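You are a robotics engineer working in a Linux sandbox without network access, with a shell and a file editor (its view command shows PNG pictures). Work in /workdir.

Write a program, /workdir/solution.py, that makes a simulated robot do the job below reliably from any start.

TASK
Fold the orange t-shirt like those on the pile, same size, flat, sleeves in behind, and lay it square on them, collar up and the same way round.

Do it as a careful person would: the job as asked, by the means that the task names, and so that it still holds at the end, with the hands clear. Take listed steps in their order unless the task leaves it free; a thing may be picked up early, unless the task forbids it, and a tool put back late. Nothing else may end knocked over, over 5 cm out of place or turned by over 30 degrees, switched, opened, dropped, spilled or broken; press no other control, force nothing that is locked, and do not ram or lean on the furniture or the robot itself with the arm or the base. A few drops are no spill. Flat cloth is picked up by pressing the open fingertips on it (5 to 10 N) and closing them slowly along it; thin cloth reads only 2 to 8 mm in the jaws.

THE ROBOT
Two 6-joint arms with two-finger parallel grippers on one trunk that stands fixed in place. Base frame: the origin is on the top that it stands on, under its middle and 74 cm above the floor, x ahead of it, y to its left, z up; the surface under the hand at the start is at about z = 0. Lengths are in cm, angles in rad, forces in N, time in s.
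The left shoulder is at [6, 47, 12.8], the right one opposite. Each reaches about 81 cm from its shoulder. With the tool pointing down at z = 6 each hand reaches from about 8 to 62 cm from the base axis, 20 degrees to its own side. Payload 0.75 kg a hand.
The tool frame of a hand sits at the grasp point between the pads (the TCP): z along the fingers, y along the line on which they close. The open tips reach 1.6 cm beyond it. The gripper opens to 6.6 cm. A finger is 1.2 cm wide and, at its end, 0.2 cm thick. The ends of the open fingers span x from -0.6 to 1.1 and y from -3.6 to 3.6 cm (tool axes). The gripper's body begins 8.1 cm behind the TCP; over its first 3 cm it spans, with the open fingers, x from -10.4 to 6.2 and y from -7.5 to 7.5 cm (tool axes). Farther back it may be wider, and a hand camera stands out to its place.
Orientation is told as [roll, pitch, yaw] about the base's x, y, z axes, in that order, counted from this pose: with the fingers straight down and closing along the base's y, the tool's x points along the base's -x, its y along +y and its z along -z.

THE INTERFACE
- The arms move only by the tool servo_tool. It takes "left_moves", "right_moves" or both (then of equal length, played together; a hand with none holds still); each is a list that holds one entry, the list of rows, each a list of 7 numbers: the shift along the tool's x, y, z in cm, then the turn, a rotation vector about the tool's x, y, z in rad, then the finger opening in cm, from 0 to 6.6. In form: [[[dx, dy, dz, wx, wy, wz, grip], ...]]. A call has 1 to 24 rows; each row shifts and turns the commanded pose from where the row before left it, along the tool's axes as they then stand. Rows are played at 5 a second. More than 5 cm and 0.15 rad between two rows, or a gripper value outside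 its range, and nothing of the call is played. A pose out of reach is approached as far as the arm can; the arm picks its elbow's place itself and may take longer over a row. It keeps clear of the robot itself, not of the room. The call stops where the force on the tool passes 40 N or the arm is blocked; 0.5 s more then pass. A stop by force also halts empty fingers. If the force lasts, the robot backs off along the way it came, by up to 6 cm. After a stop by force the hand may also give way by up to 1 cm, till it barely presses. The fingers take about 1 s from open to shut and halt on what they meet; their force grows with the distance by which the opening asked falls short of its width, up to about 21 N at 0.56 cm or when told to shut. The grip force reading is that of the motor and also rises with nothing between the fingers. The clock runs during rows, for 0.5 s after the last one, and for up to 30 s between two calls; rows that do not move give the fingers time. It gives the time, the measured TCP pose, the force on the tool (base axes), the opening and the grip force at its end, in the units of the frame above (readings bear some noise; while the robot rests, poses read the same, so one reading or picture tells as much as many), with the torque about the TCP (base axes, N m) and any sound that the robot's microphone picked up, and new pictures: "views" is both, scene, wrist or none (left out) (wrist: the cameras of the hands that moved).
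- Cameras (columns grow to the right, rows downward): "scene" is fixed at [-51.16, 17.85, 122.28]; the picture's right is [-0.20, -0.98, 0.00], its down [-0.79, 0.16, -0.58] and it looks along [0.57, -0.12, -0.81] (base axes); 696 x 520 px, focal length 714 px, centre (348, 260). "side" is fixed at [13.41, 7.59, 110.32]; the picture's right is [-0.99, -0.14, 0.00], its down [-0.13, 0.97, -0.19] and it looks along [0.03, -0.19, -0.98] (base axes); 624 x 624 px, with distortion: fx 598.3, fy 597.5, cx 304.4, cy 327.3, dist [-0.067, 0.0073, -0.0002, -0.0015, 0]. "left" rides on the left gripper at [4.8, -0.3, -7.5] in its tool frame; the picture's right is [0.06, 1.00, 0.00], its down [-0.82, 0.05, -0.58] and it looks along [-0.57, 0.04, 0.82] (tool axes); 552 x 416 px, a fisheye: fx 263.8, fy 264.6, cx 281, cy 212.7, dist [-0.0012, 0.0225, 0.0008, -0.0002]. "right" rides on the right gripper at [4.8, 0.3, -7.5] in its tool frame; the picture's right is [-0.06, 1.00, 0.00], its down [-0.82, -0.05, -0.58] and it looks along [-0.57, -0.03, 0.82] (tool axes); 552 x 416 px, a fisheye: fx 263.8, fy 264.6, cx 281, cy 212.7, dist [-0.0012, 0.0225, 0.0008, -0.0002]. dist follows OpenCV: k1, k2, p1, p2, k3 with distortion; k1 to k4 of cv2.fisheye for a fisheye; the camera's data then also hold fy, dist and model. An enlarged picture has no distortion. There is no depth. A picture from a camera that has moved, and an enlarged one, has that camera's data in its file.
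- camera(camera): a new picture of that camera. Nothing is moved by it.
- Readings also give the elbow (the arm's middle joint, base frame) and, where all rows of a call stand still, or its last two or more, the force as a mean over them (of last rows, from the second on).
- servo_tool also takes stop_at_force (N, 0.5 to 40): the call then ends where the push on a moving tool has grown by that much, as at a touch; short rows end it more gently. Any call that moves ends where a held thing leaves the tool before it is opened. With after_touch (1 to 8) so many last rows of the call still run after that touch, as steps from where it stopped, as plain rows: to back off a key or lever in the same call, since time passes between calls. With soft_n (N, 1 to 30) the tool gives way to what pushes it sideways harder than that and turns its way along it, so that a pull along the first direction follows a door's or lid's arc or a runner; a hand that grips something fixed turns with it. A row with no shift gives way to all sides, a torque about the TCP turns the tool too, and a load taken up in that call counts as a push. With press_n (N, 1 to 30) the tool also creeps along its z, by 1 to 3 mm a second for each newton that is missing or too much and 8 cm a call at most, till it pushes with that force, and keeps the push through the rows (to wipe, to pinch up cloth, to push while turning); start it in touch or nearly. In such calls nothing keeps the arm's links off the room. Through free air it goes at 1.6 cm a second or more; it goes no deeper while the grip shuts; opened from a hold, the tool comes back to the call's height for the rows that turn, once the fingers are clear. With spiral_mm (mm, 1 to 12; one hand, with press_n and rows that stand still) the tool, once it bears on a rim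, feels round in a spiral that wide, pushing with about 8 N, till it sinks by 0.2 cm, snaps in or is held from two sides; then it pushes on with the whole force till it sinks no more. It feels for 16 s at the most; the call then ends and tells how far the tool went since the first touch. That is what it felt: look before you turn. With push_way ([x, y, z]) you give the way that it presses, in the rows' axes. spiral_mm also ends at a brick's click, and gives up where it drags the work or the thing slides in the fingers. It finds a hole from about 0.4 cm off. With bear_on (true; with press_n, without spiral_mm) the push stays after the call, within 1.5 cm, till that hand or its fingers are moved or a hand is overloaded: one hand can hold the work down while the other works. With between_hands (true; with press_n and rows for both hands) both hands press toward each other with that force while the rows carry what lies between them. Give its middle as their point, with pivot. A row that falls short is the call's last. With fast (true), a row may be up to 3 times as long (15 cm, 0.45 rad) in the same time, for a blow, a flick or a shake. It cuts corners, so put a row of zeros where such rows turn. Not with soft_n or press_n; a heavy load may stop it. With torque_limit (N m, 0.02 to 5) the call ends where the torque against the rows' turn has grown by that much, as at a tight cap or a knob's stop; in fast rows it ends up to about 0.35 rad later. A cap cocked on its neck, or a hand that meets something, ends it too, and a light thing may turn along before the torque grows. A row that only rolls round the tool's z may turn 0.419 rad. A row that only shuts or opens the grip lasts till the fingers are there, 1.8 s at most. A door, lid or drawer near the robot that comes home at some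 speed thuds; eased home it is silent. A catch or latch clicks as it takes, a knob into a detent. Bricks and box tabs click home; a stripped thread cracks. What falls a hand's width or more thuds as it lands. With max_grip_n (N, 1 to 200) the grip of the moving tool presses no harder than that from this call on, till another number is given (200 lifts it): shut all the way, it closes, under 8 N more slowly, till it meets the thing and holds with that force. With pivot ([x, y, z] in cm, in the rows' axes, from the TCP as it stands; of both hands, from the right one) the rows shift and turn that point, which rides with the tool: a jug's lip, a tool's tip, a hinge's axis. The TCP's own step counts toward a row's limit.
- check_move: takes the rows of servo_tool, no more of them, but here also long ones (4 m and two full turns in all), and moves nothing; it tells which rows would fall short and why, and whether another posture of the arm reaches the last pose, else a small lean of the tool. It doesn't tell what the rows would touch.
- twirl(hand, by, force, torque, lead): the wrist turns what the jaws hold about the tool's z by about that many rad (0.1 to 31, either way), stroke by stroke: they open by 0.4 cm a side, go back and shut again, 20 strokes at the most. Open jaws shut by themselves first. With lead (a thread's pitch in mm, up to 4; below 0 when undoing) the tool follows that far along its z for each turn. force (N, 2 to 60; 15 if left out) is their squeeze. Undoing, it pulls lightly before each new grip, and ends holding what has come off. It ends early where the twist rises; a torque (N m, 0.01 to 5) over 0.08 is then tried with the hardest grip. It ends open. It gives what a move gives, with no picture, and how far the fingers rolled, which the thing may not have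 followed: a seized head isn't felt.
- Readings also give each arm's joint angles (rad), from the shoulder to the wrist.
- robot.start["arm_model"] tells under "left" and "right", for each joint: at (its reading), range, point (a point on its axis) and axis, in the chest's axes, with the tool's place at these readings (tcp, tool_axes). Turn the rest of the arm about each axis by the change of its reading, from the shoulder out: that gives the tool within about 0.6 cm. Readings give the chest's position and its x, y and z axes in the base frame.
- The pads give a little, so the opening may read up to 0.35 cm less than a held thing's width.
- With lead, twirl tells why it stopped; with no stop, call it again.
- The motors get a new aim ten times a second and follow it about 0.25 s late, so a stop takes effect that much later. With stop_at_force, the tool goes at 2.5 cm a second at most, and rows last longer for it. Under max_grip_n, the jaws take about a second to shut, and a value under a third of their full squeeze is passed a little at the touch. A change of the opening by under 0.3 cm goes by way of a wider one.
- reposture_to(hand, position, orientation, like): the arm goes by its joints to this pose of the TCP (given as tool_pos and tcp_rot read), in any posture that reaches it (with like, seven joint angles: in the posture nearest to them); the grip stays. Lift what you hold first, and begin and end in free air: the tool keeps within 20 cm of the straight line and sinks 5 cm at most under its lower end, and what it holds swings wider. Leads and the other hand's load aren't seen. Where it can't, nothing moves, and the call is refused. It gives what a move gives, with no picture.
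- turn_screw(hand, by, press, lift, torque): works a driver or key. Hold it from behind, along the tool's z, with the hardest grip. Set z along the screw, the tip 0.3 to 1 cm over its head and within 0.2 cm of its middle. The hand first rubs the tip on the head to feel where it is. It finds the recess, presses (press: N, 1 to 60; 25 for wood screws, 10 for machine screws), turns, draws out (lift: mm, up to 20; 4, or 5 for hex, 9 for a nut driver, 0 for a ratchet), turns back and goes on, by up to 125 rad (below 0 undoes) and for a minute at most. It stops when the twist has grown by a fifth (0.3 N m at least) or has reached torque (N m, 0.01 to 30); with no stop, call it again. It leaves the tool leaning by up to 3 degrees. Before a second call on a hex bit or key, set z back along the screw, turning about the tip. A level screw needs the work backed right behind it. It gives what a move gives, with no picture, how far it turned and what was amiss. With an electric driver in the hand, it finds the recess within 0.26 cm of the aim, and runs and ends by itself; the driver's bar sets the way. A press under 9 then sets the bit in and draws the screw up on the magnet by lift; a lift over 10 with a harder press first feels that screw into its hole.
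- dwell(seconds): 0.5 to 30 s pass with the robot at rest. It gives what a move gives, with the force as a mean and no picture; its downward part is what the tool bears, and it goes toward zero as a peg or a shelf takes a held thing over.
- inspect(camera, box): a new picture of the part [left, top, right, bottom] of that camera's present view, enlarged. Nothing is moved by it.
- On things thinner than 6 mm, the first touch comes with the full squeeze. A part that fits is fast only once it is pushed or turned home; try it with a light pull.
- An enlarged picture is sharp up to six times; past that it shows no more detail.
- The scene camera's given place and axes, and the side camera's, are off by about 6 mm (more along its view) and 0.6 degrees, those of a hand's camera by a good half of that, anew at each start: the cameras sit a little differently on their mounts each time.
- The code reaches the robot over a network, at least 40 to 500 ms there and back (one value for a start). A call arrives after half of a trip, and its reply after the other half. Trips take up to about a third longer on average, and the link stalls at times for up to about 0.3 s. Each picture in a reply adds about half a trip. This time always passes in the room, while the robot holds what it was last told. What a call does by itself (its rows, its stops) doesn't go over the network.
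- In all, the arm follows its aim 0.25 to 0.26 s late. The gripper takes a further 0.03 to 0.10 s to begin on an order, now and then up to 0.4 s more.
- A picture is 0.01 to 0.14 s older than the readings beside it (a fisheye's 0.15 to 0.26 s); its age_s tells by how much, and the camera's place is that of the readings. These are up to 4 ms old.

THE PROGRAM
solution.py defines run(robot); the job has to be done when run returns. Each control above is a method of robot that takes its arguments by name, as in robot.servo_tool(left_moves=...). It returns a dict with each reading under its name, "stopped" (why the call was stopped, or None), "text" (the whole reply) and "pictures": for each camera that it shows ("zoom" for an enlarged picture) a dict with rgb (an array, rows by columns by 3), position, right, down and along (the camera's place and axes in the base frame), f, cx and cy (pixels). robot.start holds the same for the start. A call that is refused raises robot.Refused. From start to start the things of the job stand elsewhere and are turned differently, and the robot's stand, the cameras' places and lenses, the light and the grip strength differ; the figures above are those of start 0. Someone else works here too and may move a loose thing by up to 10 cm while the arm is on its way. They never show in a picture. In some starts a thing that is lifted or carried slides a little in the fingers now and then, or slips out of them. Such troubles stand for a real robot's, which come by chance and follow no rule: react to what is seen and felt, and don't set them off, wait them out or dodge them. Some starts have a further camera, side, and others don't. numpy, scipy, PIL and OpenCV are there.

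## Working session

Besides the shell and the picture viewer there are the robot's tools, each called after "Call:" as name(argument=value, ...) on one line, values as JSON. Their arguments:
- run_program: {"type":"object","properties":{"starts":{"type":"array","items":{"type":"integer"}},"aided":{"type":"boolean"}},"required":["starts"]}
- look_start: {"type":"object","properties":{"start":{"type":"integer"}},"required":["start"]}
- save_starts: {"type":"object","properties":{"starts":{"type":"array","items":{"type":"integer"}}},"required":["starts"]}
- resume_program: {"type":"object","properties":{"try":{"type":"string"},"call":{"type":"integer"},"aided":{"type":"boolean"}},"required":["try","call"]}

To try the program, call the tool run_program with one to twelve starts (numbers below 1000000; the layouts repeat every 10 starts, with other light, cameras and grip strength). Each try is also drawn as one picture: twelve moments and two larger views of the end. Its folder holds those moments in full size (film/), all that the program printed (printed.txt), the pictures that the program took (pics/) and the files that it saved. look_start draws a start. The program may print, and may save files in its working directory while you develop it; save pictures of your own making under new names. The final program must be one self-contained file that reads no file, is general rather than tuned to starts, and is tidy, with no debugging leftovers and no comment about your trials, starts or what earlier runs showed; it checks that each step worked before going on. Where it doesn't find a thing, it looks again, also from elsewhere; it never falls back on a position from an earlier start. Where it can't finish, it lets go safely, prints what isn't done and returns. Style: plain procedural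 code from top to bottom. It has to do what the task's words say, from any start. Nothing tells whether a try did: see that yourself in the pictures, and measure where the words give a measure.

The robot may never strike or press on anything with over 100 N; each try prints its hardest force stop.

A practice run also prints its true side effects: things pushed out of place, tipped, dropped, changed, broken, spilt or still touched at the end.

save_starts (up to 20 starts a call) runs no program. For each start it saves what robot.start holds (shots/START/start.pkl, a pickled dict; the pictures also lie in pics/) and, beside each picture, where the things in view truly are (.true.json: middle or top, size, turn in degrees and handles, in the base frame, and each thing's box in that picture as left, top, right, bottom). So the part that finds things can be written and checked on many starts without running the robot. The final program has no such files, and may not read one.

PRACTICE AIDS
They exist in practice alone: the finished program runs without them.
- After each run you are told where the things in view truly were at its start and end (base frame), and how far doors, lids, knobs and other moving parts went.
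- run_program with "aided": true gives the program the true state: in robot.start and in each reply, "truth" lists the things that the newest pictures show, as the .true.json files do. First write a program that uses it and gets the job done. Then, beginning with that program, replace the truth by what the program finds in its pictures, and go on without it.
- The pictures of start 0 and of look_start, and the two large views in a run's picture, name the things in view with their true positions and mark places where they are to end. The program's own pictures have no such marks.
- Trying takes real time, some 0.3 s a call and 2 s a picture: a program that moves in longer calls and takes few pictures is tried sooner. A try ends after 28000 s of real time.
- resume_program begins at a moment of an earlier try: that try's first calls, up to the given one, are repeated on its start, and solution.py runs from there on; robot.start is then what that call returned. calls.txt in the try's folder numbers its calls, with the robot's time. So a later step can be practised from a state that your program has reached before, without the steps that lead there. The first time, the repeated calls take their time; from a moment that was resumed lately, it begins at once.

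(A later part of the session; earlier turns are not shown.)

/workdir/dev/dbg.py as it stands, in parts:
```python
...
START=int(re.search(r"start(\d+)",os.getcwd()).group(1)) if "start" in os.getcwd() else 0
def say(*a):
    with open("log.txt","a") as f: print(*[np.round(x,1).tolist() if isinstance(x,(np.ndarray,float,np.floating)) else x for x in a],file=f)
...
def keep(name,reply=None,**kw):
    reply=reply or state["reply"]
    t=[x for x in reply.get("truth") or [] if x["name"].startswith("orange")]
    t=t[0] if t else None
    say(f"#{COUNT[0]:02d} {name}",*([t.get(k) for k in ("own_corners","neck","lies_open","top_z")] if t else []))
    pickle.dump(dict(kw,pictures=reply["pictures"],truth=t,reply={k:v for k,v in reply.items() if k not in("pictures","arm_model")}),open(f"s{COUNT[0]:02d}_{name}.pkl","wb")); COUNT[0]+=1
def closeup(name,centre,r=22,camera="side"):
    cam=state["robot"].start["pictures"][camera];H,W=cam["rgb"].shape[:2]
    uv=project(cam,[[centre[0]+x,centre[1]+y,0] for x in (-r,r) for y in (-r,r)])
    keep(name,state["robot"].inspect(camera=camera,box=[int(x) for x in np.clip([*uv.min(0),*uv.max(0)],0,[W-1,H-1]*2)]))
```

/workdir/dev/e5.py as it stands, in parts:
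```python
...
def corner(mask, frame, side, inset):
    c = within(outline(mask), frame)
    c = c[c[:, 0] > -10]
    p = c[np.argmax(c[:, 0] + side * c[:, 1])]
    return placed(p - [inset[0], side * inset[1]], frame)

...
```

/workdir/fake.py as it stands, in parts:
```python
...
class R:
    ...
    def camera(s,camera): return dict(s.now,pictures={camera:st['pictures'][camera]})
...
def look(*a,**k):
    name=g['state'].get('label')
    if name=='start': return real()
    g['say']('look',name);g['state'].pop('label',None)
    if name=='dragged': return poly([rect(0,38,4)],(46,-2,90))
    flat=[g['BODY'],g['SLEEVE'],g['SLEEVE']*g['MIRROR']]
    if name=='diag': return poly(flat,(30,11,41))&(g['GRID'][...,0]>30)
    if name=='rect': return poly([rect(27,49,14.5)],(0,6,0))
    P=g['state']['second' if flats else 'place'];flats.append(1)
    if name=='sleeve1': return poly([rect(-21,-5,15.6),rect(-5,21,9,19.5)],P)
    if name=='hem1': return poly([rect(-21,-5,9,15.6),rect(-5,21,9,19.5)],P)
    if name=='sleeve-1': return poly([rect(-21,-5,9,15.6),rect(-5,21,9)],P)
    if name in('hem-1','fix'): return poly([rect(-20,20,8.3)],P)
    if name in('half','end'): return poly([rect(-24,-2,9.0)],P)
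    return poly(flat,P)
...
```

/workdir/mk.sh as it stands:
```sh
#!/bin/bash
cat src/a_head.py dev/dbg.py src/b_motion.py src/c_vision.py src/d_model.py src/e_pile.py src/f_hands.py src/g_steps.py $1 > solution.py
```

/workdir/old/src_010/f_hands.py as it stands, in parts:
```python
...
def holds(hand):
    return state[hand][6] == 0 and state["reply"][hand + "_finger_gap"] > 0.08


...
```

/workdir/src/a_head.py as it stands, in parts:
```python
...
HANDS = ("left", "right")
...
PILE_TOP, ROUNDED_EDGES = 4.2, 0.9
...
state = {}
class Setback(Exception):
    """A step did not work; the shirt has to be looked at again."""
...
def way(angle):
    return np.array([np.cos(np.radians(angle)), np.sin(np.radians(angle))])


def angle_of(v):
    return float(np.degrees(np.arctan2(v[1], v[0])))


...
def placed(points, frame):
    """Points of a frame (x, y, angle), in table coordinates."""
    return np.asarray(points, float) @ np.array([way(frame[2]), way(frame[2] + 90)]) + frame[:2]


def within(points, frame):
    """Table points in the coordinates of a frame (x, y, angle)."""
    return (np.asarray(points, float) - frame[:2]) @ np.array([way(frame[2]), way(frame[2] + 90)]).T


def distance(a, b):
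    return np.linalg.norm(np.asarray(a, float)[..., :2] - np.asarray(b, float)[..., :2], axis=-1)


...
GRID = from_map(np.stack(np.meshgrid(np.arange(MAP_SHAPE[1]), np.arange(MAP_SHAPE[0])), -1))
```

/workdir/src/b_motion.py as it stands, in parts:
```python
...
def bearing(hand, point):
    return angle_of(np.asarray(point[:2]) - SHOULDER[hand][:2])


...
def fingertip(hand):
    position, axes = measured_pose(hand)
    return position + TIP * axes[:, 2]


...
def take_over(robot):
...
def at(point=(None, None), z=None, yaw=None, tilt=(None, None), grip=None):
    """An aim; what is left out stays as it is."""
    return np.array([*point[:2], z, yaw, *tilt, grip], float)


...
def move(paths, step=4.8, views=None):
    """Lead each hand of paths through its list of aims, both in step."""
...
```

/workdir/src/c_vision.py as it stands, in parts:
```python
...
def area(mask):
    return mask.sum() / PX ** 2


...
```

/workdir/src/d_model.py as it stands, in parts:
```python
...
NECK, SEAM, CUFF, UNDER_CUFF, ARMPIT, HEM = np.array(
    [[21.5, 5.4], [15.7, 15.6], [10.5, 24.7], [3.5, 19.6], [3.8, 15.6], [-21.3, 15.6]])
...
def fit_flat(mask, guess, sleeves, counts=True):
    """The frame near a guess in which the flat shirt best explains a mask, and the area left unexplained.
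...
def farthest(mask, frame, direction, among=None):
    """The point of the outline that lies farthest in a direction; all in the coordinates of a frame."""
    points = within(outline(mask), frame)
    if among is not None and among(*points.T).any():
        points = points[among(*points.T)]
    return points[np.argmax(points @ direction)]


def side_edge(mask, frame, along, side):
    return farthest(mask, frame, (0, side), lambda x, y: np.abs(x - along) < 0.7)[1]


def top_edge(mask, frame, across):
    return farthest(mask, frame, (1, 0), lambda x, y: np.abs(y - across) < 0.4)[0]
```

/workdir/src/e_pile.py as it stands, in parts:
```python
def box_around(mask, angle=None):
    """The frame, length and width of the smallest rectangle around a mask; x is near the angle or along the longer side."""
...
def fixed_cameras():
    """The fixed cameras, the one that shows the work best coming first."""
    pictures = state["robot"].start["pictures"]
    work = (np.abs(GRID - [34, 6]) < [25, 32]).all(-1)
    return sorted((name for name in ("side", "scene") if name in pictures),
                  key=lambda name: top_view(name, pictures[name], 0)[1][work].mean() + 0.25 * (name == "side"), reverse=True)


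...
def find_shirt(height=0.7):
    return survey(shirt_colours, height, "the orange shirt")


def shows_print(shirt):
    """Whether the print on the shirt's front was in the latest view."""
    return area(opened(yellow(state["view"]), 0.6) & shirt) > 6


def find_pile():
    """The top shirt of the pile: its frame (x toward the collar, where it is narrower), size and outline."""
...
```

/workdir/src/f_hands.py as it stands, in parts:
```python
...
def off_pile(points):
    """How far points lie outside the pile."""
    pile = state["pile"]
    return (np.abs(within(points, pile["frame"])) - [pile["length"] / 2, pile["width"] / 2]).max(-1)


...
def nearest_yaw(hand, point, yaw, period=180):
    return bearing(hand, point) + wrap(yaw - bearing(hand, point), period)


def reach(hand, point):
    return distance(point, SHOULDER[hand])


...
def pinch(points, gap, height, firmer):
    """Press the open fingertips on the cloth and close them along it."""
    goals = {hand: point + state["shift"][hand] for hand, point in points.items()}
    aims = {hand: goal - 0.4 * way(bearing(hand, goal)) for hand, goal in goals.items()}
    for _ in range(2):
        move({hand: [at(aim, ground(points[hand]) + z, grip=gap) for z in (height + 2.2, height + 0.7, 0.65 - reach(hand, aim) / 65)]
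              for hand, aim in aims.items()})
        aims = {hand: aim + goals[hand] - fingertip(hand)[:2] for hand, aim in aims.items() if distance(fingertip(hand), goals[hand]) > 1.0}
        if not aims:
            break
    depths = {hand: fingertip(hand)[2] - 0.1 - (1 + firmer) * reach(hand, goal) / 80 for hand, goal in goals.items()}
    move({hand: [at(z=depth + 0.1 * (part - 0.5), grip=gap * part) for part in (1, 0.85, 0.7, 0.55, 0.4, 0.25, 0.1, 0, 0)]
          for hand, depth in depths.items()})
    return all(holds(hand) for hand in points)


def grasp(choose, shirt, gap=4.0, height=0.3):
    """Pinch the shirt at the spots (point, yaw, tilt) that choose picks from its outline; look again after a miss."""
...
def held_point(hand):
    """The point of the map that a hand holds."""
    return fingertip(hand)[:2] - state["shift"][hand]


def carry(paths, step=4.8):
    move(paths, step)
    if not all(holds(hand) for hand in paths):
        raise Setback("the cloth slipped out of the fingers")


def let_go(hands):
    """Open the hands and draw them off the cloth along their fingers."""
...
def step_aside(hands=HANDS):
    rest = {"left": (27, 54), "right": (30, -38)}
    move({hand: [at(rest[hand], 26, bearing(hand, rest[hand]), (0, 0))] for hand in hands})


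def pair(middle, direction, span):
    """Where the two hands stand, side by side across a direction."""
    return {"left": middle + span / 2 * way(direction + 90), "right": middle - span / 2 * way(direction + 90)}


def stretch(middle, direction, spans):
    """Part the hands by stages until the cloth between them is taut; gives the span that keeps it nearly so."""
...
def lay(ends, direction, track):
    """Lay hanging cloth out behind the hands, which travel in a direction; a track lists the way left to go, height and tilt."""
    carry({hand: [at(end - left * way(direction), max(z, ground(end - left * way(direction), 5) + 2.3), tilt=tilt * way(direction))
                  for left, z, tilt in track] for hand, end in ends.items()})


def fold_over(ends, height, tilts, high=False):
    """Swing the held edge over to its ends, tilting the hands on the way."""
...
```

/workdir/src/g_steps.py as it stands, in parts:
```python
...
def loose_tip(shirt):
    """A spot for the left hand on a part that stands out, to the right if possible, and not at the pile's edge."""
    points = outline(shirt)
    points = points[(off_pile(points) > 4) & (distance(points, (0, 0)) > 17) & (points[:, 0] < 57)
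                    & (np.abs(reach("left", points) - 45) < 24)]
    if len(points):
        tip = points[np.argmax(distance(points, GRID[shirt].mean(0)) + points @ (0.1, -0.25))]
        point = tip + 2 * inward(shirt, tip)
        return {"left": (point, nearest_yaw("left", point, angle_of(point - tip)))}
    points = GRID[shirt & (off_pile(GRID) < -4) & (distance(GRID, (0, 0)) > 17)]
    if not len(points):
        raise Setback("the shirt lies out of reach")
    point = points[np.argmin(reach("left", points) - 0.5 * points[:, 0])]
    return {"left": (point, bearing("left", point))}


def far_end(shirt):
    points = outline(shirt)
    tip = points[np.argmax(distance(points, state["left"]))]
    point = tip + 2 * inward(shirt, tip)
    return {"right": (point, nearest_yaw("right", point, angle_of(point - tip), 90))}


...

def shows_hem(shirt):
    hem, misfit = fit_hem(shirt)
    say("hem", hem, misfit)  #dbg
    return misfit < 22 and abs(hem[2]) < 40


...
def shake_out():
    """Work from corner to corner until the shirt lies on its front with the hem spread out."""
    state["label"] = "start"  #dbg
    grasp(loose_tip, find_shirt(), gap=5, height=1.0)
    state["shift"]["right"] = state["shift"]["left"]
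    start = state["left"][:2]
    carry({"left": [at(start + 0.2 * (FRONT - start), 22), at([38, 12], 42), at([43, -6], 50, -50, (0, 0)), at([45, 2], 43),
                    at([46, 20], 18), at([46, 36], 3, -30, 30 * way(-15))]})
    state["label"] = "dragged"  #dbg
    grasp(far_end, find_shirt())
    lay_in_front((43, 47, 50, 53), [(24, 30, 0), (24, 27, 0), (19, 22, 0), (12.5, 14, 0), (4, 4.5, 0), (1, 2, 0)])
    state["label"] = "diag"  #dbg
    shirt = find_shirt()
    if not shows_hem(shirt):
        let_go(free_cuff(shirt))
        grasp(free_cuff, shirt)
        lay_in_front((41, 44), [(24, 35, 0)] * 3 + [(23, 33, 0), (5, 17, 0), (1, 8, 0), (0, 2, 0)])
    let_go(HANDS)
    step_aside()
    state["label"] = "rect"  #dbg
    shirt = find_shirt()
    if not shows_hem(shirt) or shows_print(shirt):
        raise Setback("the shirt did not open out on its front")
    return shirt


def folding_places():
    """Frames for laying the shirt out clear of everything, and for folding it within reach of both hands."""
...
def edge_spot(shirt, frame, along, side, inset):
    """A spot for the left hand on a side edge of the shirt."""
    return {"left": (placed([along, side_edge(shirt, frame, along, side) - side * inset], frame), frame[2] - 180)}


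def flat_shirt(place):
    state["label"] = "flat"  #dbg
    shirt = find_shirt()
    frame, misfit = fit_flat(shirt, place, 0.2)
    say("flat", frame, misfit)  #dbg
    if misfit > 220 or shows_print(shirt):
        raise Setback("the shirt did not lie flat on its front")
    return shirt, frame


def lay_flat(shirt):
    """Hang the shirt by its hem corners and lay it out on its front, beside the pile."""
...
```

View /workdir/v/a.png

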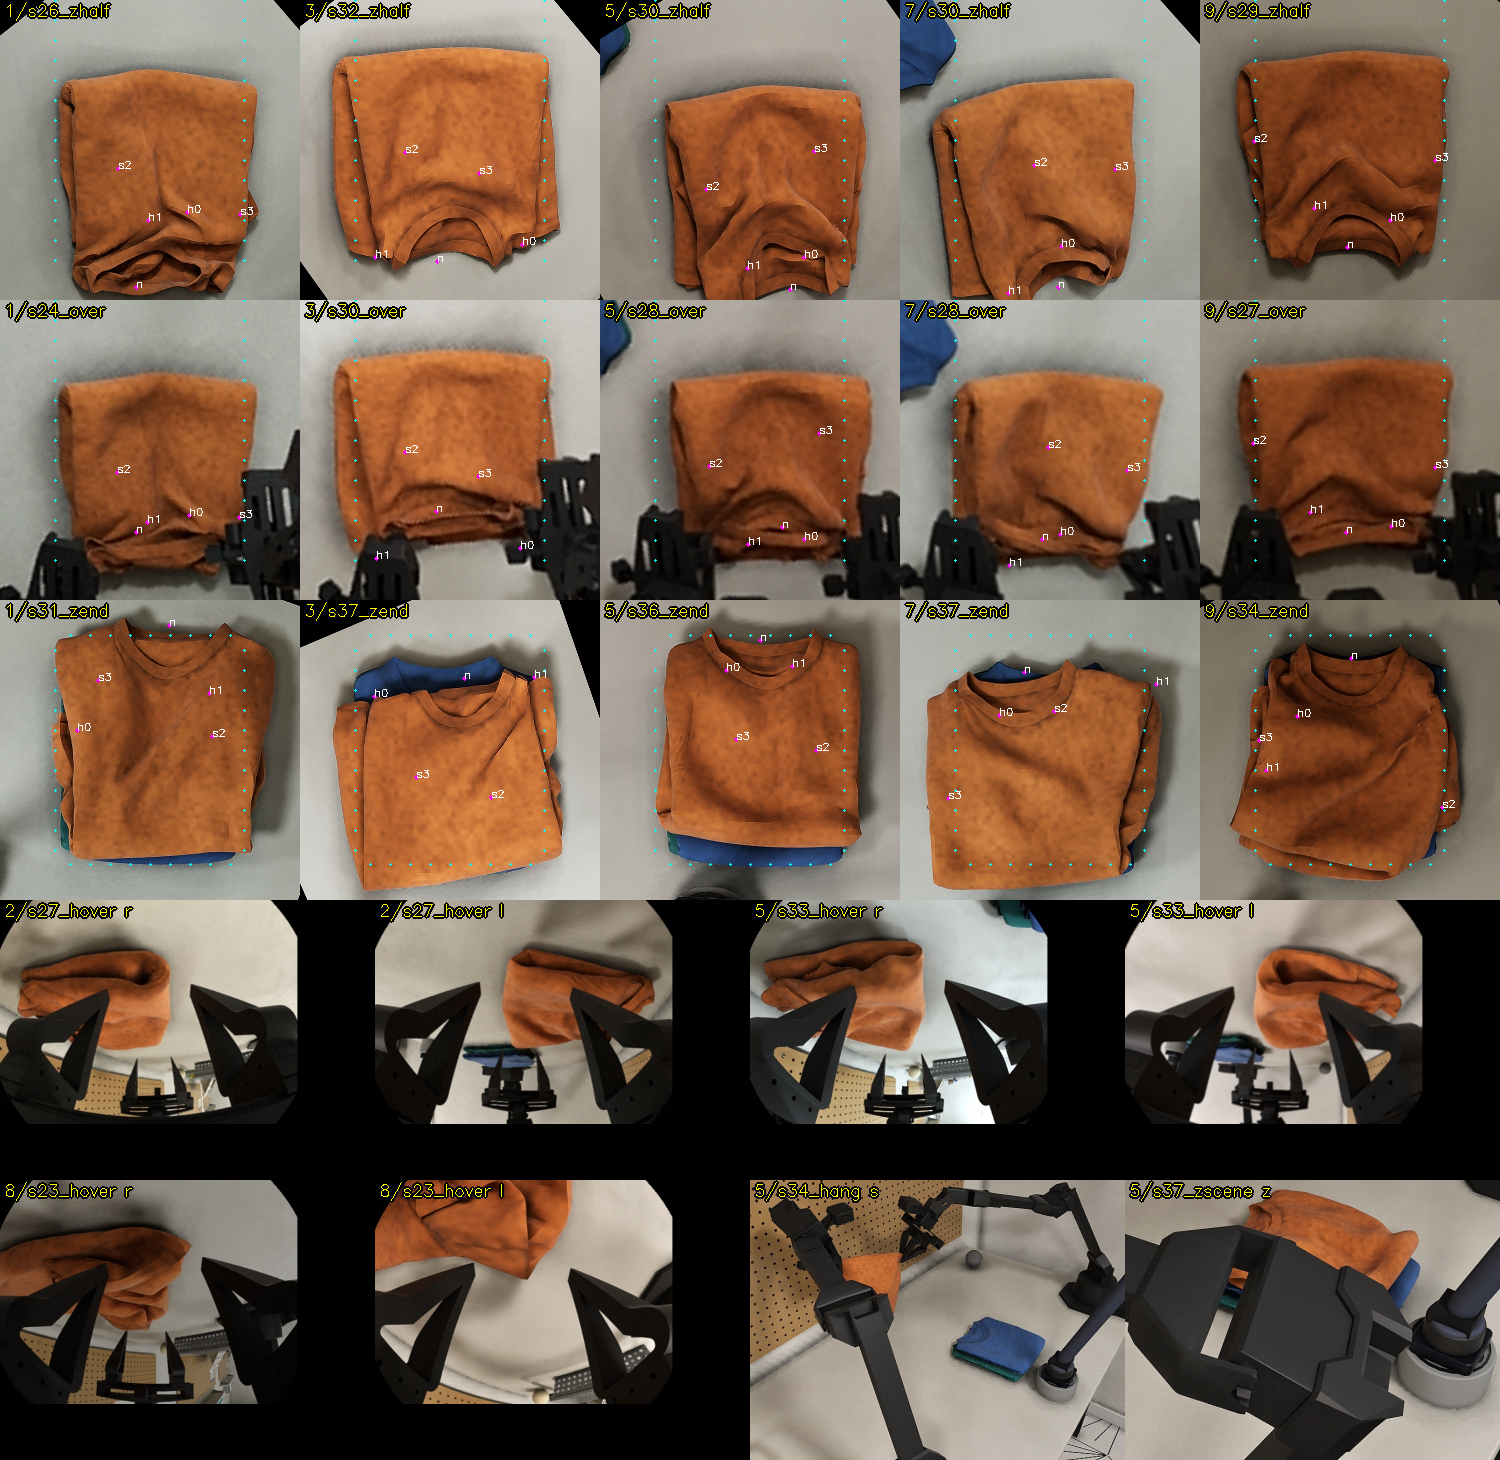

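```bash
cd /workdir && cat > pilemove.py <<'E'
import pickle,glob,sys,numpy as np
for d in sorted(glob.glob(f'runs/{sys.argv[1]}_start*')):
    last=None
    for f in sorted(glob.glob(d+'/s*.pkl')):
        t=[x for x in pickle.load(open(f,'rb'))['reply'].get('truth') or [] if 'blue' in x['name']]
        if not t: continue
        p=np.array(t[0].get('middle') or t[0].get('pos'))
        if last is not None and np.linalg.norm(p-last[0])>.25: print(last[1],'->',f.split('/')[-1],np.round(p-last[0],1))
        last=p,f
E
python pilemove.py 012;python pilemove.py 011; grep -A32 '^#08 start' runs/012_start2/log.txt | cut -c1-150; grep -A32 '^#09 start' runs/012_start7/log.txt | cut -c1-150
```

```text
#08 start [[41.2, 21.7, 0.2], [44.3, -6.1, 0.2], [32.9, -11.8, 0.9], [29.3, 28.8, 0.1]] [32.1, 9.8, 0.6] 0.4 5.5
  [1084s 67.5] l [33.0, -10.3, 5.5, -31.1, 21.4, -12.9, 6.6] err [0.3, 0.1, -0.7] F [0.0, 0.0, 2.2] gap 6.6
#09 hover [[41.2, 21.7, 0.2], [44.3, -6.1, 0.2], [32.9, -11.8, 0.8], [29.3, 28.8, 0.1]] [32.1, 9.8, 0.6] 0.4 5.5
shift left [1.0, -1.2] mismatch 11.3 of 117.9
  [1100s 69.2] l [31.0, -9.1, 12.0, -31.1, 21.4, -12.9, 6.6] err [0.5, 0.4, -2.7] F [-0.2, 1.1, -4.4] gap 6.6
  [1107s 72.6] l [27.0, 54.0, 26.0, 18.4, 0.0, 0.0, 6.6] err [-0.3, -0.3, -0.5] F [-3.8, -2.8, -4.7] gap 6.6
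#10 more [[41.2, 21.7, 0.2], [44.3, -6.1, 0.2], [33.1, -11.7, 0.7], [29.3, 28.8, 0.1]] [32.1, 9.8, 0.6] 0.4 5.4
  [1117s 77.0] l [33.1, -10.5, 5.5, -36.1, 19.4, -14.1, 6.6] err [0.3, 0.0, -0.9] F [-1.5, 3.1, 2.1] gap 6.6
#11 hover [[41.2, 21.7, 0.2], [44.3, -6.1, 0.2], [33.1, -11.7, 0.7], [29.3, 28.8, 0.1]] [32.1, 9.8, 0.6] 0.4 5.4
shift left [0.6, -0.2] mismatch 11.1 of 116.3
  [1139s 78.2] l [32.9, -10.2, -0.3, -36.1, 19.4, -14.1, 5.7] err [1.5, -0.2, 1.3] F [2.7, -3.4, 12.6] gap 5.7
  [1158s 79.4] l [31.6, -10.2, -0.3, -36.1, 19.4, -14.1, 5.7] err [1.9, 0.2, 1.0] F [4.8, -2.3, 12.3] gap 5.6
  [1201s 83.3] l [31.6, -10.2, -0.4, -36.1, 19.4, -14.1, 0.0] err [0.5, -0.7, 1.0] F [0.4, -4.0, 14.3] gap 0.5
  [1269s 88.8] l [45.1, 3.1, 41.4, -50.0, 0.0, 0.0, 0.0] err [0.4, -0.5, -1.6] F [8.0, -10.1, 7.2] gap 0.5
  [1328s 93.0] l [46.0, 36.0, 3.0, -30.0, 29.0, -7.8, 0.0] err [0.0, 0.1, -0.7] F [6.3, -2.1, -2.8] gap 0.5
#12 dragged [[43.1, 0.4, 0.3], [35.1, 17.0, 0.2], [45.9, 35.8, 3.4], [48.2, 9.7, 0.7]] [47.1, 20.8, 1.8] 0.3 4.9
  [1380s 96.3] r [43.5, 2.9, 4.8, 83.0, 2.1, 17.4, 6.6] err [0.5, -0.7, -1.0] F [-8.5, -11.5, -1.4] gap 6.6
#13 hover [[43.1, 0.4, 0.3], [35.1, 17.0, 0.2], [45.9, 35.8, 3.4], [48.2, 9.7, 0.7]] [47.1, 20.8, 1.8] 0.3 4.9
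shift right [1.0, 0.8] mismatch 0.8 of 114.1
  [1397s 97.7] r [43.3, 3.0, -0.3, 83.0, 2.1, 17.4, 4.0] err [0.7, 0.0, 0.7] F [4.4, 4.4, 13.5] gap 4.0
  [1499s 105.9] r [43.3, 3.0, -0.5, 83.0, 2.1, 17.4, 0.0] err [0.1, 0.6, 1.0] F [-2.7, -2.8, 10.4] gap 0.3
  [1535s 108.7] l [47.0, 25.5, 33.0, -55.0, 0.0, 0.0, 0.0] err [0.3, -0.1, -1.7] F [3.5, -1.6, -2.5] gap 0.5
  [1535s 108.7] r [47.0, -11.5, 33.0, 55.0, 0.0, 0.0, 0.0] err [-0.1, 0.5, -1.8] F [0.2, -0.4, -3.9] gap 0.3
  [1547s 109.4] l [47.0, 28.5, 33.0, -55.0, 0.0, 0.0, 0.0] err [0.3, -0.6, -1.1] F [12.1, -7.5, 6.5] gap 0.5
  [1547s 109.4] r [47.0, -14.5, 33.0, 55.0, 0.0, 0.0, 0.0] err [-0.2, 0.9, -1.8] F [0.8, 4.3, -3.3] gap 0.3
  [1554s 110.3] l [47.0, 30.5, 33.0, -55.0, 0.0, 0.0, 0.0] err [-0.0, -1.1, -1.3] F [4.5, -5.9, 0.4] gap 0.5
  [1554s 110.3] r [47.0, -16.5, 33.0, 55.0, 0.0, 0.0, 0.0] err [-0.7, 1.4, -1.3] F [5.7, 8.4, 3.4] gap 0.3
span 44.5
  [1585s 113.4] l [31.0, 28.5, 2.3, -55.0, -0.0, 0.0, 0.0] err [0.4, 0.1, -0.8] F [7.2, -4.8, -1.6] gap 0.5
  [1585s 113.4] r [31.0, -14.5, 6.5, 55.0, -0.0, 0.0, 0.0] err [0.3, 0.2, -1.3] F [5.2, 7.9, -2.2] gap 0.3
#14 diag [[30.1, -16.6, 6.0], [38.8, 7.7, 0.1], [31.6, 28.0, 2.4], [56.3, 2.2, 0.6]] [46.5, 24.7, 0.2] 0.6 7.0
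hem [49.6, 19.5, 36.0] 34.6
cuff [31.1, 9.7, 45.7] 36.5
#09 start [[41.2, 22.0, 0.1], [44.4, -4.0, 0.1], [30.8, -11.1, 0.5], [28.6, 27.3, 0.1]] [33.3, 9.5, 0.8] 0.5 6.9
  [940s 72.3] l [44.0, -2.9, 5.5, -42.5, 12.5, -11.5, 6.6] err [0.2, 0.4, -1.0] F [-8.5, 12.1, -0.3] gap 6.4
#10 hover [[41.2, 22.0, 0.1], [44.4, -4.0, 0.1], [30.8, -11.1, 0.5], [28.6, 27.3, 0.1]] [33.3, 9.5, 0.8] 0.5 6.9
shift left [0.6, -0.2] mismatch 4.8 of 113.5
  [947s 73.7] l [43.6, -2.6, -0.3, -42.5, 12.5, -11.5, 5.0] err [0.7, 0.1, 0.4] F [3.4, -4.5, 9.7] gap 5.0
  [1063s 82.7] l [43.6, -2.6, -0.9, -42.5, 12.5, -11.5, 0.0] err [0.7, -0.3, 0.9] F [-1.8, 3.6, 9.3] gap 0.6
  [1154s 88.1] l [45.1, 3.1, 41.4, -50.0, 0.0, 0.0, 0.0] err [0.4, -0.7, -2.0] F [1.1, -2.2, -2.0] gap 0.5
  [1213s 92.3] l [46.0, 36.0, 3.0, -30.0, 29.0, -7.8, 0.0] err [0.2, -0.2, -0.6] F [4.8, -2.1, -2.5] gap 0.5
#11 dragged [[49.3, 20.8, 0.2], [47.4, 36.1, 1.4], [40.2, 7.6, 5.5], [35.9, -0.3, 0.1]] [47.5, 2.8, 0.2] 0.4 5.9
  [1259s 95.8] r [37.3, -2.7, 4.8, 84.3, 0.0, 0.0, 6.6] err [0.3, -0.3, -0.5] F [1.2, 2.6, 2.5] gap 6.6
#12 hover [[49.3, 20.8, 0.2], [47.3, 36.1, 1.4], [40.2, 7.6, 5.5], [35.9, -0.3, 0.1]] [47.5, 2.8, 0.2] 0.4 5.9
shift right [-0.2, 0.6] mismatch 3.5 of 102.7
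  [1277s 97.2] r [36.3, -2.2, -0.2, 84.3, 0.0, 0.0, 4.0] err [1.1, -0.2, 0.7] F [3.2, 3.0, 10.8] gap 3.9
  [1293s 98.3] r [35.3, -1.7, -0.2, 84.3, 0.0, 0.0, 4.0] err [0.9, -0.4, 0.6] F [4.1, 2.8, 15.2] gap 4.0
  [1347s 102.3] r [35.3, -1.7, -0.5, 84.3, 0.0, 0.0, 0.0] err [0.3, 0.2, 0.8] F [-3.0, -5.5, 12.3] gap 0.4
  [1399s 105.3] l [47.0, 25.5, 33.0, -55.0, 0.0, 0.0, 0.0] err [0.4, -0.2, -1.6] F [-0.2, -0.1, -4.0] gap 0.5
  [1399s 105.3] r [47.0, -11.5, 33.0, 55.0, 0.0, 0.0, 0.0] err [0.0, 0.5, -2.0] F [3.0, 3.5, -0.3] gap 0.4
  [1410s 106.1] l [47.0, 28.5, 33.0, -55.0, 0.0, 0.0, 0.0] err [0.5, -0.5, -1.2] F [4.9, -4.3, 1.8] gap 0.5
  [1410s 106.1] r [47.0, -14.5, 33.0, 55.0, 0.0, 0.0, 0.0] err [-0.1, 0.8, -1.9] F [3.3, 3.5, -1.1] gap 0.4
  [1419s 106.9] l [47.0, 30.5, 33.0, -55.0, 0.0, 0.0, 0.0] err [0.3, -1.0, -1.3] F [-1.9, -2.2, -4.4] gap 0.5
  [1419s 106.9] r [47.0, -16.5, 33.0, 55.0, 0.0, 0.0, 0.0] err [-0.3, 1.4, -1.3] F [10.6, 11.5, 6.9] gap 0.4
span 44.7
  [1457s 110.1] l [31.0, 28.6, 2.3, -55.0, -0.0, 0.0, 0.0] err [0.4, -0.1, -0.7] F [5.7, -5.3, -1.0] gap 0.5
  [1457s 110.1] r [31.0, -14.6, 6.5, 55.0, -0.0, 0.0, 0.0] err [0.3, -0.2, -1.0] F [5.1, 8.3, -1.1] gap 0.4
#13 diag [[46.9, 15.6, 0.2], [32.4, 28.4, 0.8], [53.9, 14.3, 0.8], [33.4, -16.9, 0.6]] [41.5, -8.8, 0.7] 0.5 8.0
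#14 more [[46.9, 15.6, 0.2], [32.4, 28.4, 0.8], [53.9, 14.3, 0.8], [33.4, -16.9, 0.6]] [41.5, -8.8, 0.7] 0.5 8.0
hem [43.9, 21.2, 50.0] 53.6
cuff [28.7, 9.3, -53.9] 32.3
  [1489s 112.7] l [31.0, 28.6, 12.0, -55.0, -0.0, 0.0, 3.5] err [-0.1, 0.2, -1.2] F [0.3, 0.7, -3.2] gap 3.5
cuff [28.7, 9.3, -53.9] 32.3
  [1511s 115.0] l [49.3, 14.8, 4.8, -36.8, 0.0, 0.0, 6.6] err [0.5, 0.2, -0.2] F [2.4, -1.2, 2.6] gap 6.6
#15 hover [[46.7, 15.0, 0.2], [29.8, 30.2, 0.8], [53.7, 13.8, 0.8], [33.4, -17.5, 0.6]] [41.6, -9.6, 0.7] 0.5 8.0
shift left [0.2, -0.6] mismatch 1.6 of 115.8Traceback (most recent call last):
  File "/workdir/pilemove.py", line 8, in <module>
    if last is not None and np.linalg.norm(p-last[0])>.25: print(last[1],'->',f.split('/')[-1],np.round(p-last[0],1))
                                           ~^~~~~~~~
TypeError: unsupported operand type(s) for -: 'NoneType' and 'NoneType'
Traceback (most recent call last):
  File "/workdir/pilemove.py", line 8, in <module>
    if last is not None and np.linalg.norm(p-last[0])>.25: print(last[1],'->',f.split('/')[-1],np.round(p-last[0],1))
                                           ~^~~~~~~~
TypeError: unsupported operand type(s) for -: 'NoneType' and 'NoneType'
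```

```bash
cd /workdir && python -c "
import pickle
print([x for x in pickle.load(open('runs/012_start2/s08_start.pkl','rb'))['reply']['truth'] if 'shirt' in x['name']])"; sed -i "s/t\[0\].get('middle') or t\[0\].get('pos')/[v for k,v in t[0].items() if k in ('position','centre','center','middle_cm','at')][0]/" pilemove.py; python pilemove.py 012;python pilemove.py 011; python pilemove.py 010
```

```text
[{'name': 'orange t-shirt', 'centre': [31.5, 8.2, 1.7], 'corners': [[27.2, 28.9, 1.7], [29.2, -13.3, 4.7], [44.4, -6.0, 1.3], [42.6, 22.4, 0.9]], 'top_z': 5.5, 'own_corners': [[41.2, 21.7, 0.2], [44.3, -6.1, 0.2], [32.9, -11.8, 0.9], [29.3, 28.8, 0.1]], 'lies_open': 0.45, 'neck': [32.1, 9.8, 0.6]}, {'name': 'shirt basket', 'centre': [25.4, 72.0, 3.8], 'size': [31.0, 23.5, 7.5], 'yaw': 0.0, 'tilt': 0, 'foot_top_z': [0.0, 7.5]}, {'name': 'folded blue t-shirt', 'centre': [18.6, -14.0, 3.1], 'size': [18.9, 22.9, 2.1], 'yaw': -95.0, 'tilt': 0, 'foot_top_z': [2.1, 4.2]}, {'name': 'folded teal t-shirt', 'centre': [19.6, -14.2, 1.0], 'size': [18.9, 22.9, 2.1], 'yaw': -98.0, 'tilt': 0, 'foot_top_z': [-0.2, 2.2]}]
runs/012_start2/s11_hover.pkl -> s12_dragged.pkl [-2.3  0.1  0. ]
runs/012_start7/s12_hover.pkl -> s13_diag.pkl [-1.4  0.1  0. ]
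runs/011_start2/s27_hover.pkl -> s28_more.pkl [-1.6 -2.   0. ]
runs/011_start5/s13_more.pkl -> s14_over.pkl [-0.1 -0.5  0. ]
runs/011_start7/s04_hover.pkl -> s05_diag.pkl [-0.4  0.1  0. ]
runs/011_start7/s35_hang.pkl -> s36_end.pkl [-0.1 -0.6  0. ]
runs/011_start8/s23_hover.pkl -> s24_more.pkl [-0.2 -3.5  0. ]
runs/010_start7/s03_hover.pkl -> s04_diag.pkl [-0.4  0.1  0. ]
```

```bash
cd /workdir && cat > sub.py <<'E'
def sub(f,a,b):
    s=open(f).read(); assert s.count(a)==1,(f,a,s.count(a)); open(f,'w').write(s.replace(a,b))
def cut(f,a,b,new):
    s=open(f).read(); i=s.index(a); j=s.index(b,i+1) if b else len(s); open(f,'w').write(s[:i]+new+s[j:])
E
python - <<'E'
from sub import *
F,G='src/f_hands.py','src/g_steps.py'
sub(F,'''[at(z=depth + 0.1 * (part - 0.5), grip=gap * part) for part in (1, 0.85, 0.7, 0.55, 0.4, 0.25, 0.1, 0, 0)]
          for hand, depth in depths.items()})''','''[at(z=depth), at(grip=gap / 2), at(grip=0)] for hand, depth in depths.items()})''')
sub(F,'''def reach(hand, point):''','''def yaw_by_pile(point, yaw):
    """Close to the pile, the fingers have to open along its edge."""
    pile = state["pile"]
    if off_pile(point) > 6.5:
        return yaw
    return pile["frame"][2] + 90 * np.argmax(np.abs(within(point, pile["frame"])) - [pile["length"] / 2, pile["width"] / 2])


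def reach(hand, point):''')
sub(G,'''nearest_yaw("left", point, angle_of(point - tip)))}''','''nearest_yaw("left", point, yaw_by_pile(point, angle_of(point - tip))))}''')
sub(G,'''    return {"right": (point, nearest_yaw("right", point, angle_of(point - tip), 90))}''',
'''    yaw = nearest_yaw("right", point, angle_of(point - tip), 90)
    return {"right": (point, nearest_yaw("right", point, yaw_by_pile(point, yaw)))}''')
sub(G,'at([43, -6], 50, -50, (0, 0)), at([45, 2], 43),\n                    at([46, 20], 18), at([46, 36], 3','at([44, -5], 50, -50, (0, 0)), at([47, 3], 43),\n                    at([48, 21], 18), at([48, 37], 3')
sub(G,'''def shows_hem(shirt):''','''def shows_hem(shirt, tolerance):''')
sub(G,'misfit < 22 and','misfit < tolerance and')
sub(G,'if not shows_hem(shirt):','if not shows_hem(shirt, 22):')
sub(G,'if not shows_hem(shirt) or','if not shows_hem(shirt, 34) or')
cut(G,'def flat_shirt(place):',None,'''def lay_flat(shirt, place):
    """Hang the shirt by its hem corners and lay it out on its front beside the pile; the right hand keeps its corner."""
    back = place[2] - 180
    grasp(hem_corners, shirt)
    span = distance(fingertip("left"), fingertip("right"))
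    carry({hand: [at(state[hand][:2] - (10, 0), 16), at(state[hand][:2] - (14, 0), 40), at(point, 47, back + 90, (0, 0))]
           for hand, point in pair(place[:2], back, span).items()})
    span = max(stretch(place[:2], back, (28.5, 30)), span)
    say("span", span)  #dbg
    lay(pair(placed([-20, 0], place), back, span), back,
        [(left, 46, 0) for left in (23, 27, 31, 35, 39, 42, 43.5, 44, 44, 44, 44)]
        + [(44, 43, 0), (36, 37, 0), (20, 22.5, 0), (3, 4.5, 25), (0, 2, 25)])
    let_go(["left"])
    step_aside(["left"])
    state["label"] = "flat"  #dbg
    shirt = find_shirt()
    frame, misfit = fit_flat(shirt, place, 0.2, distance(GRID, fingertip("right")) > 9)
    say("flat", frame, misfit)  #dbg
    if misfit > 220 or shows_print(shirt):
        raise Setback("the shirt did not lie flat on its front")
    return shirt, frame


# ---------------------------------------------------------------- folding

def fold_held_edge(frame, held, line, high=False):
    """Fold what the hands hold over a line along the shirt, and look at the result."""
    say("pinched at", *held.values(), "line", line)  #dbg
    leans = {"left": state["left"][4:6] + 35 * np.sign(line) * way(frame[2] + 90), "right": np.zeros(2)}
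    fold_over({hand: placed([x, 2 * line - y], frame) for hand, (x, y) in held.items()}, 2.0, leans, high)
    let_go(held)
    step_aside(held)
    state["label"] = "side"  #dbg
    shirt = find_shirt()
    side_edges(shirt, frame)  #dbg
    return shirt


def fold_near_side(shirt, frame, slide, line):
    """Fold in the side next to the pile by its sleeve and hem corner, first sliding the shirt into the room that this gains."""
    grasp(lambda shirt: edge_spot(shirt, frame, 6.5, 1, 0.9), shirt)
    held = {hand: within(held_point(hand), frame) for hand in HANDS}
    if slide.any():
        frame = frame + slide
        carry({hand: [at(z=z, tilt=(0, 0)), at(placed(held[hand] - (0, z / 7), frame) + state["shift"][hand], yaw=state[hand][3] + slide[2])]
               for hand, z in (("left", 7), ("right", 2.5))}, step=2.5)
    held["left"] += (0, 1.0)
    shirt = fold_held_edge(frame, held, line)
    frame, misfit = fit_flat(shirt, frame, 0.2, within(GRID, frame)[..., 1] < 6)
    say("shifted", frame, misfit)  #dbg
    return shirt, frame


def side_edges(shirt, frame):
    along = np.arange(-17.0, 15, 3)
    edges = np.array([[side_edge(shirt, frame, x, side) for x in along] for side in (1, -1)])
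    say("profile", edges[0], edges[1])  #dbg
    return along, edges


def fold_in(shirt, frame, along, side, line):
    """Fold one point of a side edge in over a line along the shirt, unless it is there already."""
    sleeve = along > 0
    for leeway in (1.3, 2.0, 2.5):
        if side * side_edge(shirt, frame, along, side) < line + leeway + 0.7 * sleeve:
            return shirt
        grasp(lambda shirt: edge_spot(shirt, frame, along, side, 0.9 if sleeve else 0.4), shirt)
        held = within(held_point("left"), frame) + (PULL * sleeve, 0)
        shirt = fold_held_edge(frame, {"left": held}, side * line, not sleeve)
    raise Setback("a side would not fold in")


def fold_sides(shirt, frame, slide):
    """Fold both sides in with their sleeves, so that a strip as wide as the pile remains."""
    half = state["pile"]["width"] / 2 - 0.3
    shirt, frame = fold_near_side(shirt, frame, slide, half)
    for side in (1, -1):
        for along in (6.5, -14.0):
            line = half if side > 0 else half + np.clip(0.6 * (half - 0.3 - side_edge(shirt, frame, along, 1)), -1, 1)
            shirt = fold_in(shirt, frame, along, side, line)
    closeup("zstrip", frame, 24)  #dbg
    along, edges = side_edges(shirt, frame)
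    if np.abs(edges[0] - edges[1] - 2 * half).max() > 4:
        raise Setback("the sides did not fold straight")
    slope, middle = np.polyfit(along, edges.mean(0), 1)
    return shirt, np.array([*placed([0, middle], frame), frame[2] + np.degrees(slope)])


def shoulders(shirt, frame):
    """Spots on the shoulders, close beside the collar."""
    tips = [farthest(shirt, frame, (1, 0), lambda x, y: side * y > 1.5) for side in (1, -1)]
    middle = np.clip(np.mean(tips, 0)[1], -1, 1)
    points = {hand: placed([top_edge(shirt, frame, across) - 0.5, across], frame)
              for hand, across in (("left", middle - NECK[1] - 1), ("right", middle + NECK[1] + 1))}
    yaw = frame[2] - 90 if reach("left", points["left"]) > 21 else bearing("left", points["left"]) + 135
    return {"left": (points["left"], yaw), "right": (points["right"], frame[2] - 90, 33 * way(frame[2] - 90))}


def fold_in_half(shirt, frame):
    """Bring the shoulders down to the hem, which turns the collar up."""
    crease = farthest(shirt, frame, (1, 0))[0] - state["pile"]["length"] - 0.3
    grasp(lambda shirt: shoulders(shirt, frame), shirt, height=0.4)
    held = {hand: within(held_point(hand), frame) for hand in HANDS}
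    say("pinched at", *held.values(), "crease", crease)  #dbg
    fold_over({hand: placed([2 * crease - x, y], frame) for hand, (x, y) in held.items()}, 2.2,
              {"left": np.zeros(2), "right": 30 * way(frame[2] - 90) + 10 * way(frame[2])})
    keep("over", state["robot"].camera(camera="side"))  #dbg
    if not all(holds(hand) for hand in HANDS):
        raise Setback("a shoulder slipped out of the fingers")
    if SWEEP:  #dbg
        move({hand: [at(state[hand][:2] - k * way(frame[2]), 2.2 + 0.3 * k, grip=min(1.5 * k, 3.5)) for k in (0.3, 0.8, 1.5, 2.3, 3.3)] for hand in HANDS})  #dbg
    let_go(HANDS)
    step_aside()
    state["label"] = "half"  #dbg
    shirt = find_shirt(1.2)
    frame, length, width = box_around(shirt, frame[2] - 180)
    say("half", frame, length, width, "fill", 100 * area(shirt) / length / width)  #dbg
    closeup("zhalf", frame, 17)  #dbg
    return shirt, frame


''')
sub('dev/dbg.py','("own_corners","neck","lies_open","top_z")','("own_corners","neck","top_z")')
sub('fake.py','''    if name=='sleeve1':''','''    if name=='side': name=['hem1','sleeve-1','hem-1'][min(len(flats)-2,2)]
    if name=='sleeve1':''')
E
cat > dev/e9.py <<'E'
SWEEP = START % 2
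PULL = (1.3, 2.5, 4.0)[START % 3]
KIND, LIFT = dict(zip([0,1,2,3,4,5,6,7,8,9,22,23], [("side",3),("side",8),("axis",3),("axis",8),("side",13),("axis",13)] * 2))[START]
def put_on_pile(shirt, frame):
    say("variant", KIND, LIFT, "sweep", SWEEP, "pull", PULL)
    state["label"] = "pile"
    state["pile"] = find_pile(); goal = state["pile"]["frame"]
    top, bottom = (farthest(shirt, frame, (s, 0))[0] for s in (1, -1))
    sides = {"left": 1, "right": -1}
    inward = {"left": 30, "right": 30} if KIND == "axis" else {"left": 12, "right": 12}
    def lean(angle, hand): return -inward[hand] * sides[hand] * way(angle + 90)
    def choose(shirt):
        spots = {}
        for hand, side in sides.items():
            if KIND == "axis":
                y = side_edge(shirt, frame, bottom + 4, side) - 2.6 * side
                x = farthest(shirt, frame, (-1, 0), lambda a, b: np.abs(b - y) < 0.4)[0] + 1.2
                spots[hand] = placed([x, y], frame), frame[2] - 90 * side, lean(frame[2], hand)
            else:
                x = bottom + 3.5
                spots[hand] = placed([x, side_edge(shirt, frame, x, side) - 0.8 * side], frame), frame[2], lean(frame[2], hand)
        return spots
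    grasp(choose, shirt, gap=5, height=1.0)
    held = {hand: within(held_point(hand), frame) for hand in HANDS}; say("held at", *held.values(), bottom, top)
    yaws = {h: state[h][3] - frame[2] for h in HANDS}
    def to(f, z, back=0):
        return {h: at(placed(held[h] + (back, 0), f) + state["shift"][h], z, yaws[h] + f[2], lean(f[2], h)) for h in HANDS}
    def go(stations, step): carry({h: [s[h] for s in stations] for h in HANDS}, step)
    run_up = state["pile"]["length"] / 2 - bottom + 2
    entry = np.array([*placed([run_up, 0], goal), goal[2]])
    edge = np.linspace([bottom, -11], [bottom, 11], 12)
    stations = [to(frame, 1.5)]
    for part in np.linspace(0.1, 1, 10):
        f = frame + part * (entry - frame)
        while off_pile(placed(edge, f)).min() < min(1.5, 5 * part): f[:2] += 0.3 * way(goal[2])
        stations.append(to(f, 1.5))
    go(stations, 2.5)
    keep("entry_end", state["robot"].camera(camera="side"))
    stations = [to(goal, PILE_TOP + 2.5, run_up - 2)]
    if KIND == "axis": inward.update(left=42, right=18)
    go(stations + [to(goal, PILE_TOP + LIFT, run_up - 4 - 0.4 * LIFT), to(goal, PILE_TOP + 2.5, 3), to(goal, PILE_TOP + 1.3)], 2.5)
    let_go(HANDS)
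    step_aside(); state["label"] = "end"; shirt = find_shirt(PILE_TOP + 1.2); closeup("zend", goal, 17)
    f, length, width = box_around(shirt, goal[2]); say("end", within(f[:2], goal), f[2] - goal[2], length, width, "fill", 100 * area(shirt) / length / width)

def run(robot):
    try:
        take_over(robot); step_aside()
        state["cameras"] = fixed_cameras(); say(state["cameras"])
        state["label"] = "pile"; state["pile"] = find_pile()
        shirt = shake_out()
        place, second = state["place"], state["second"] = folding_places(); say("places", place, second)
        put_on_pile(*fold_in_half(*fold_sides(*lay_flat(shirt, place), second - place)))
    except Exception: say(traceback.format_exc())
E
./mk.sh dev/e9.py; for n in 0 1 2 3 4 5 7 8; do python fake.py $n; grep -E -A1 'CLOSE|FAR|Trace|Error|Setback' /tmp/f/x_start$n/log.txt | cut -c1-90 | head -14; done
```

```text
ok 157.6 s cpu 3.205908055
CLOSE 6.4 LOW 10.5 POST 2.8
  [3s 152.2] l [10.0, -5.7, 5.5, 26.6, 5.4, -10.7, 0.0] err [0.0, -0.0, -0.0] F [-0.4, 1.2
--
CLOSE 6.4 LOW 12.8 POST 2.8
  [3s 154.0] l [9.5, -4.7, 12.0, 26.6, 5.4, -10.7, 3.5] err [0.0, -0.0, -0.0] F [-0.4, 1.2
ok 161.2 s cpu 2.8894039240000002
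ok 162.4 s cpu 2.9448286219999997
CLOSE 2.2 LOW 8.5 POST -0.1
  [3s 156.8] l [8.3, -6.5, 5.5, -95.5, -4.0, -41.8, 0.0] err [0.0, 0.0, 0.0] F [0.1, -0.8,
--
CLOSE 2.9 LOW 8.6 POST -0.1
  [3s 158.6] l [8.7, -2.9, 12.0, -95.5, -4.0, -41.8, 3.5] err [0.0, 0.0, -0.0] F [0.1, -0.
ok 171.4 s cpu 3.306017813
ok 161.0 s cpu 3.207991462
ok 170.2 s cpu 3.318516974
CLOSE 2.3 LOW 8.5 POST 1.9
  [4s 164.8] l [7.6, 2.2, 5.5, -85.7, 3.1, -41.9, 0.0] err [0.0, 0.0, 0.0] F [-0.2, 0.3, 0
--
CLOSE 2.8 LOW 8.6 POST 1.9
  [4s 166.6] l [7.3, 5.8, 12.0, -85.7, 3.1, -41.9, 3.5] err [0.0, 0.0, -0.0] F [-0.2, 0.3,
ok 163.8 s cpu 3.0735960170000003
CLOSE 1.1 LOW 6.9 POST 10.1
  [2s 86.8] l [16.2, 10.6, 0.1, -29.7, 0.0, 0.0, 4.0] err [0.0, 0.0, 0.0] F [0.2, -0.1, -0
CLOSE 1.2 LOW 6.9 POST 9.9
  [2s 88.2] l [16.2, 10.6, -0.5, -29.7, 0.0, 0.0, 0.0] err [0.0, 0.0, 0.0] F [0.2, -0.1, -
ok 169.2 s cpu 3.249517355
CLOSE 2.5 LOW 7.7 POST 2.2
  [3s 159.4] l [9.4, -7.2, 5.5, -108.4, -13.3, -39.8, 0.0] err [-0.0, -0.0, -0.0] F [-0.5,
--
CLOSE 2.7 LOW 8.6 POST 2.2
  [3s 161.2] l [10.6, -3.7, 12.0, -108.4, -13.3, -39.8, 3.5] err [-0.0, -0.0, -0.0] F [-0.
```

```bash
cd /workdir && python - <<'E'
from sub import *
sub('src/g_steps.py','(3, 4.5, 25), (0, 2, 25)]','(3, 4.5, 12), (0, 2, 12)]')
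E9='dev/e9.py'
sub(E9,'def lean(angle, hand): return -inward[hand] * sides[hand] * way(angle + 90)','def lean(angle, hand): return -inward[hand] * sides[hand] * way(angle + 90) - inward.get("back", 0) * way(angle)')
sub(E9,'''    if KIND == "axis": inward.update(left=42, right=18)''','''    inward["back"] = 18
    if KIND == "axis": inward.update(left=38, right=22)''')
E
./mk.sh dev/e9.py; for n in 0 1 2 3 5 7 8 9; do python fake.py $n; grep -E -A1 'CLOSE|FAR|Trace|Error|Setback' /tmp/f/x_start$n/log.txt | cut -c1-90 | head -14; done
```

```text
ok 157.6 s cpu 2.798239185
ok 161.2 s cpu 2.350006584
ok 163.2 s cpu 2.888931177
ok 171.2 s cpu 2.6678004250000003
ok 170.6 s cpu 2.496402399
ok 163.8 s cpu 2.21278797
ok 169.8 s cpu 3.542664936
ok 172.6 s cpu 3.0219824400000004
```

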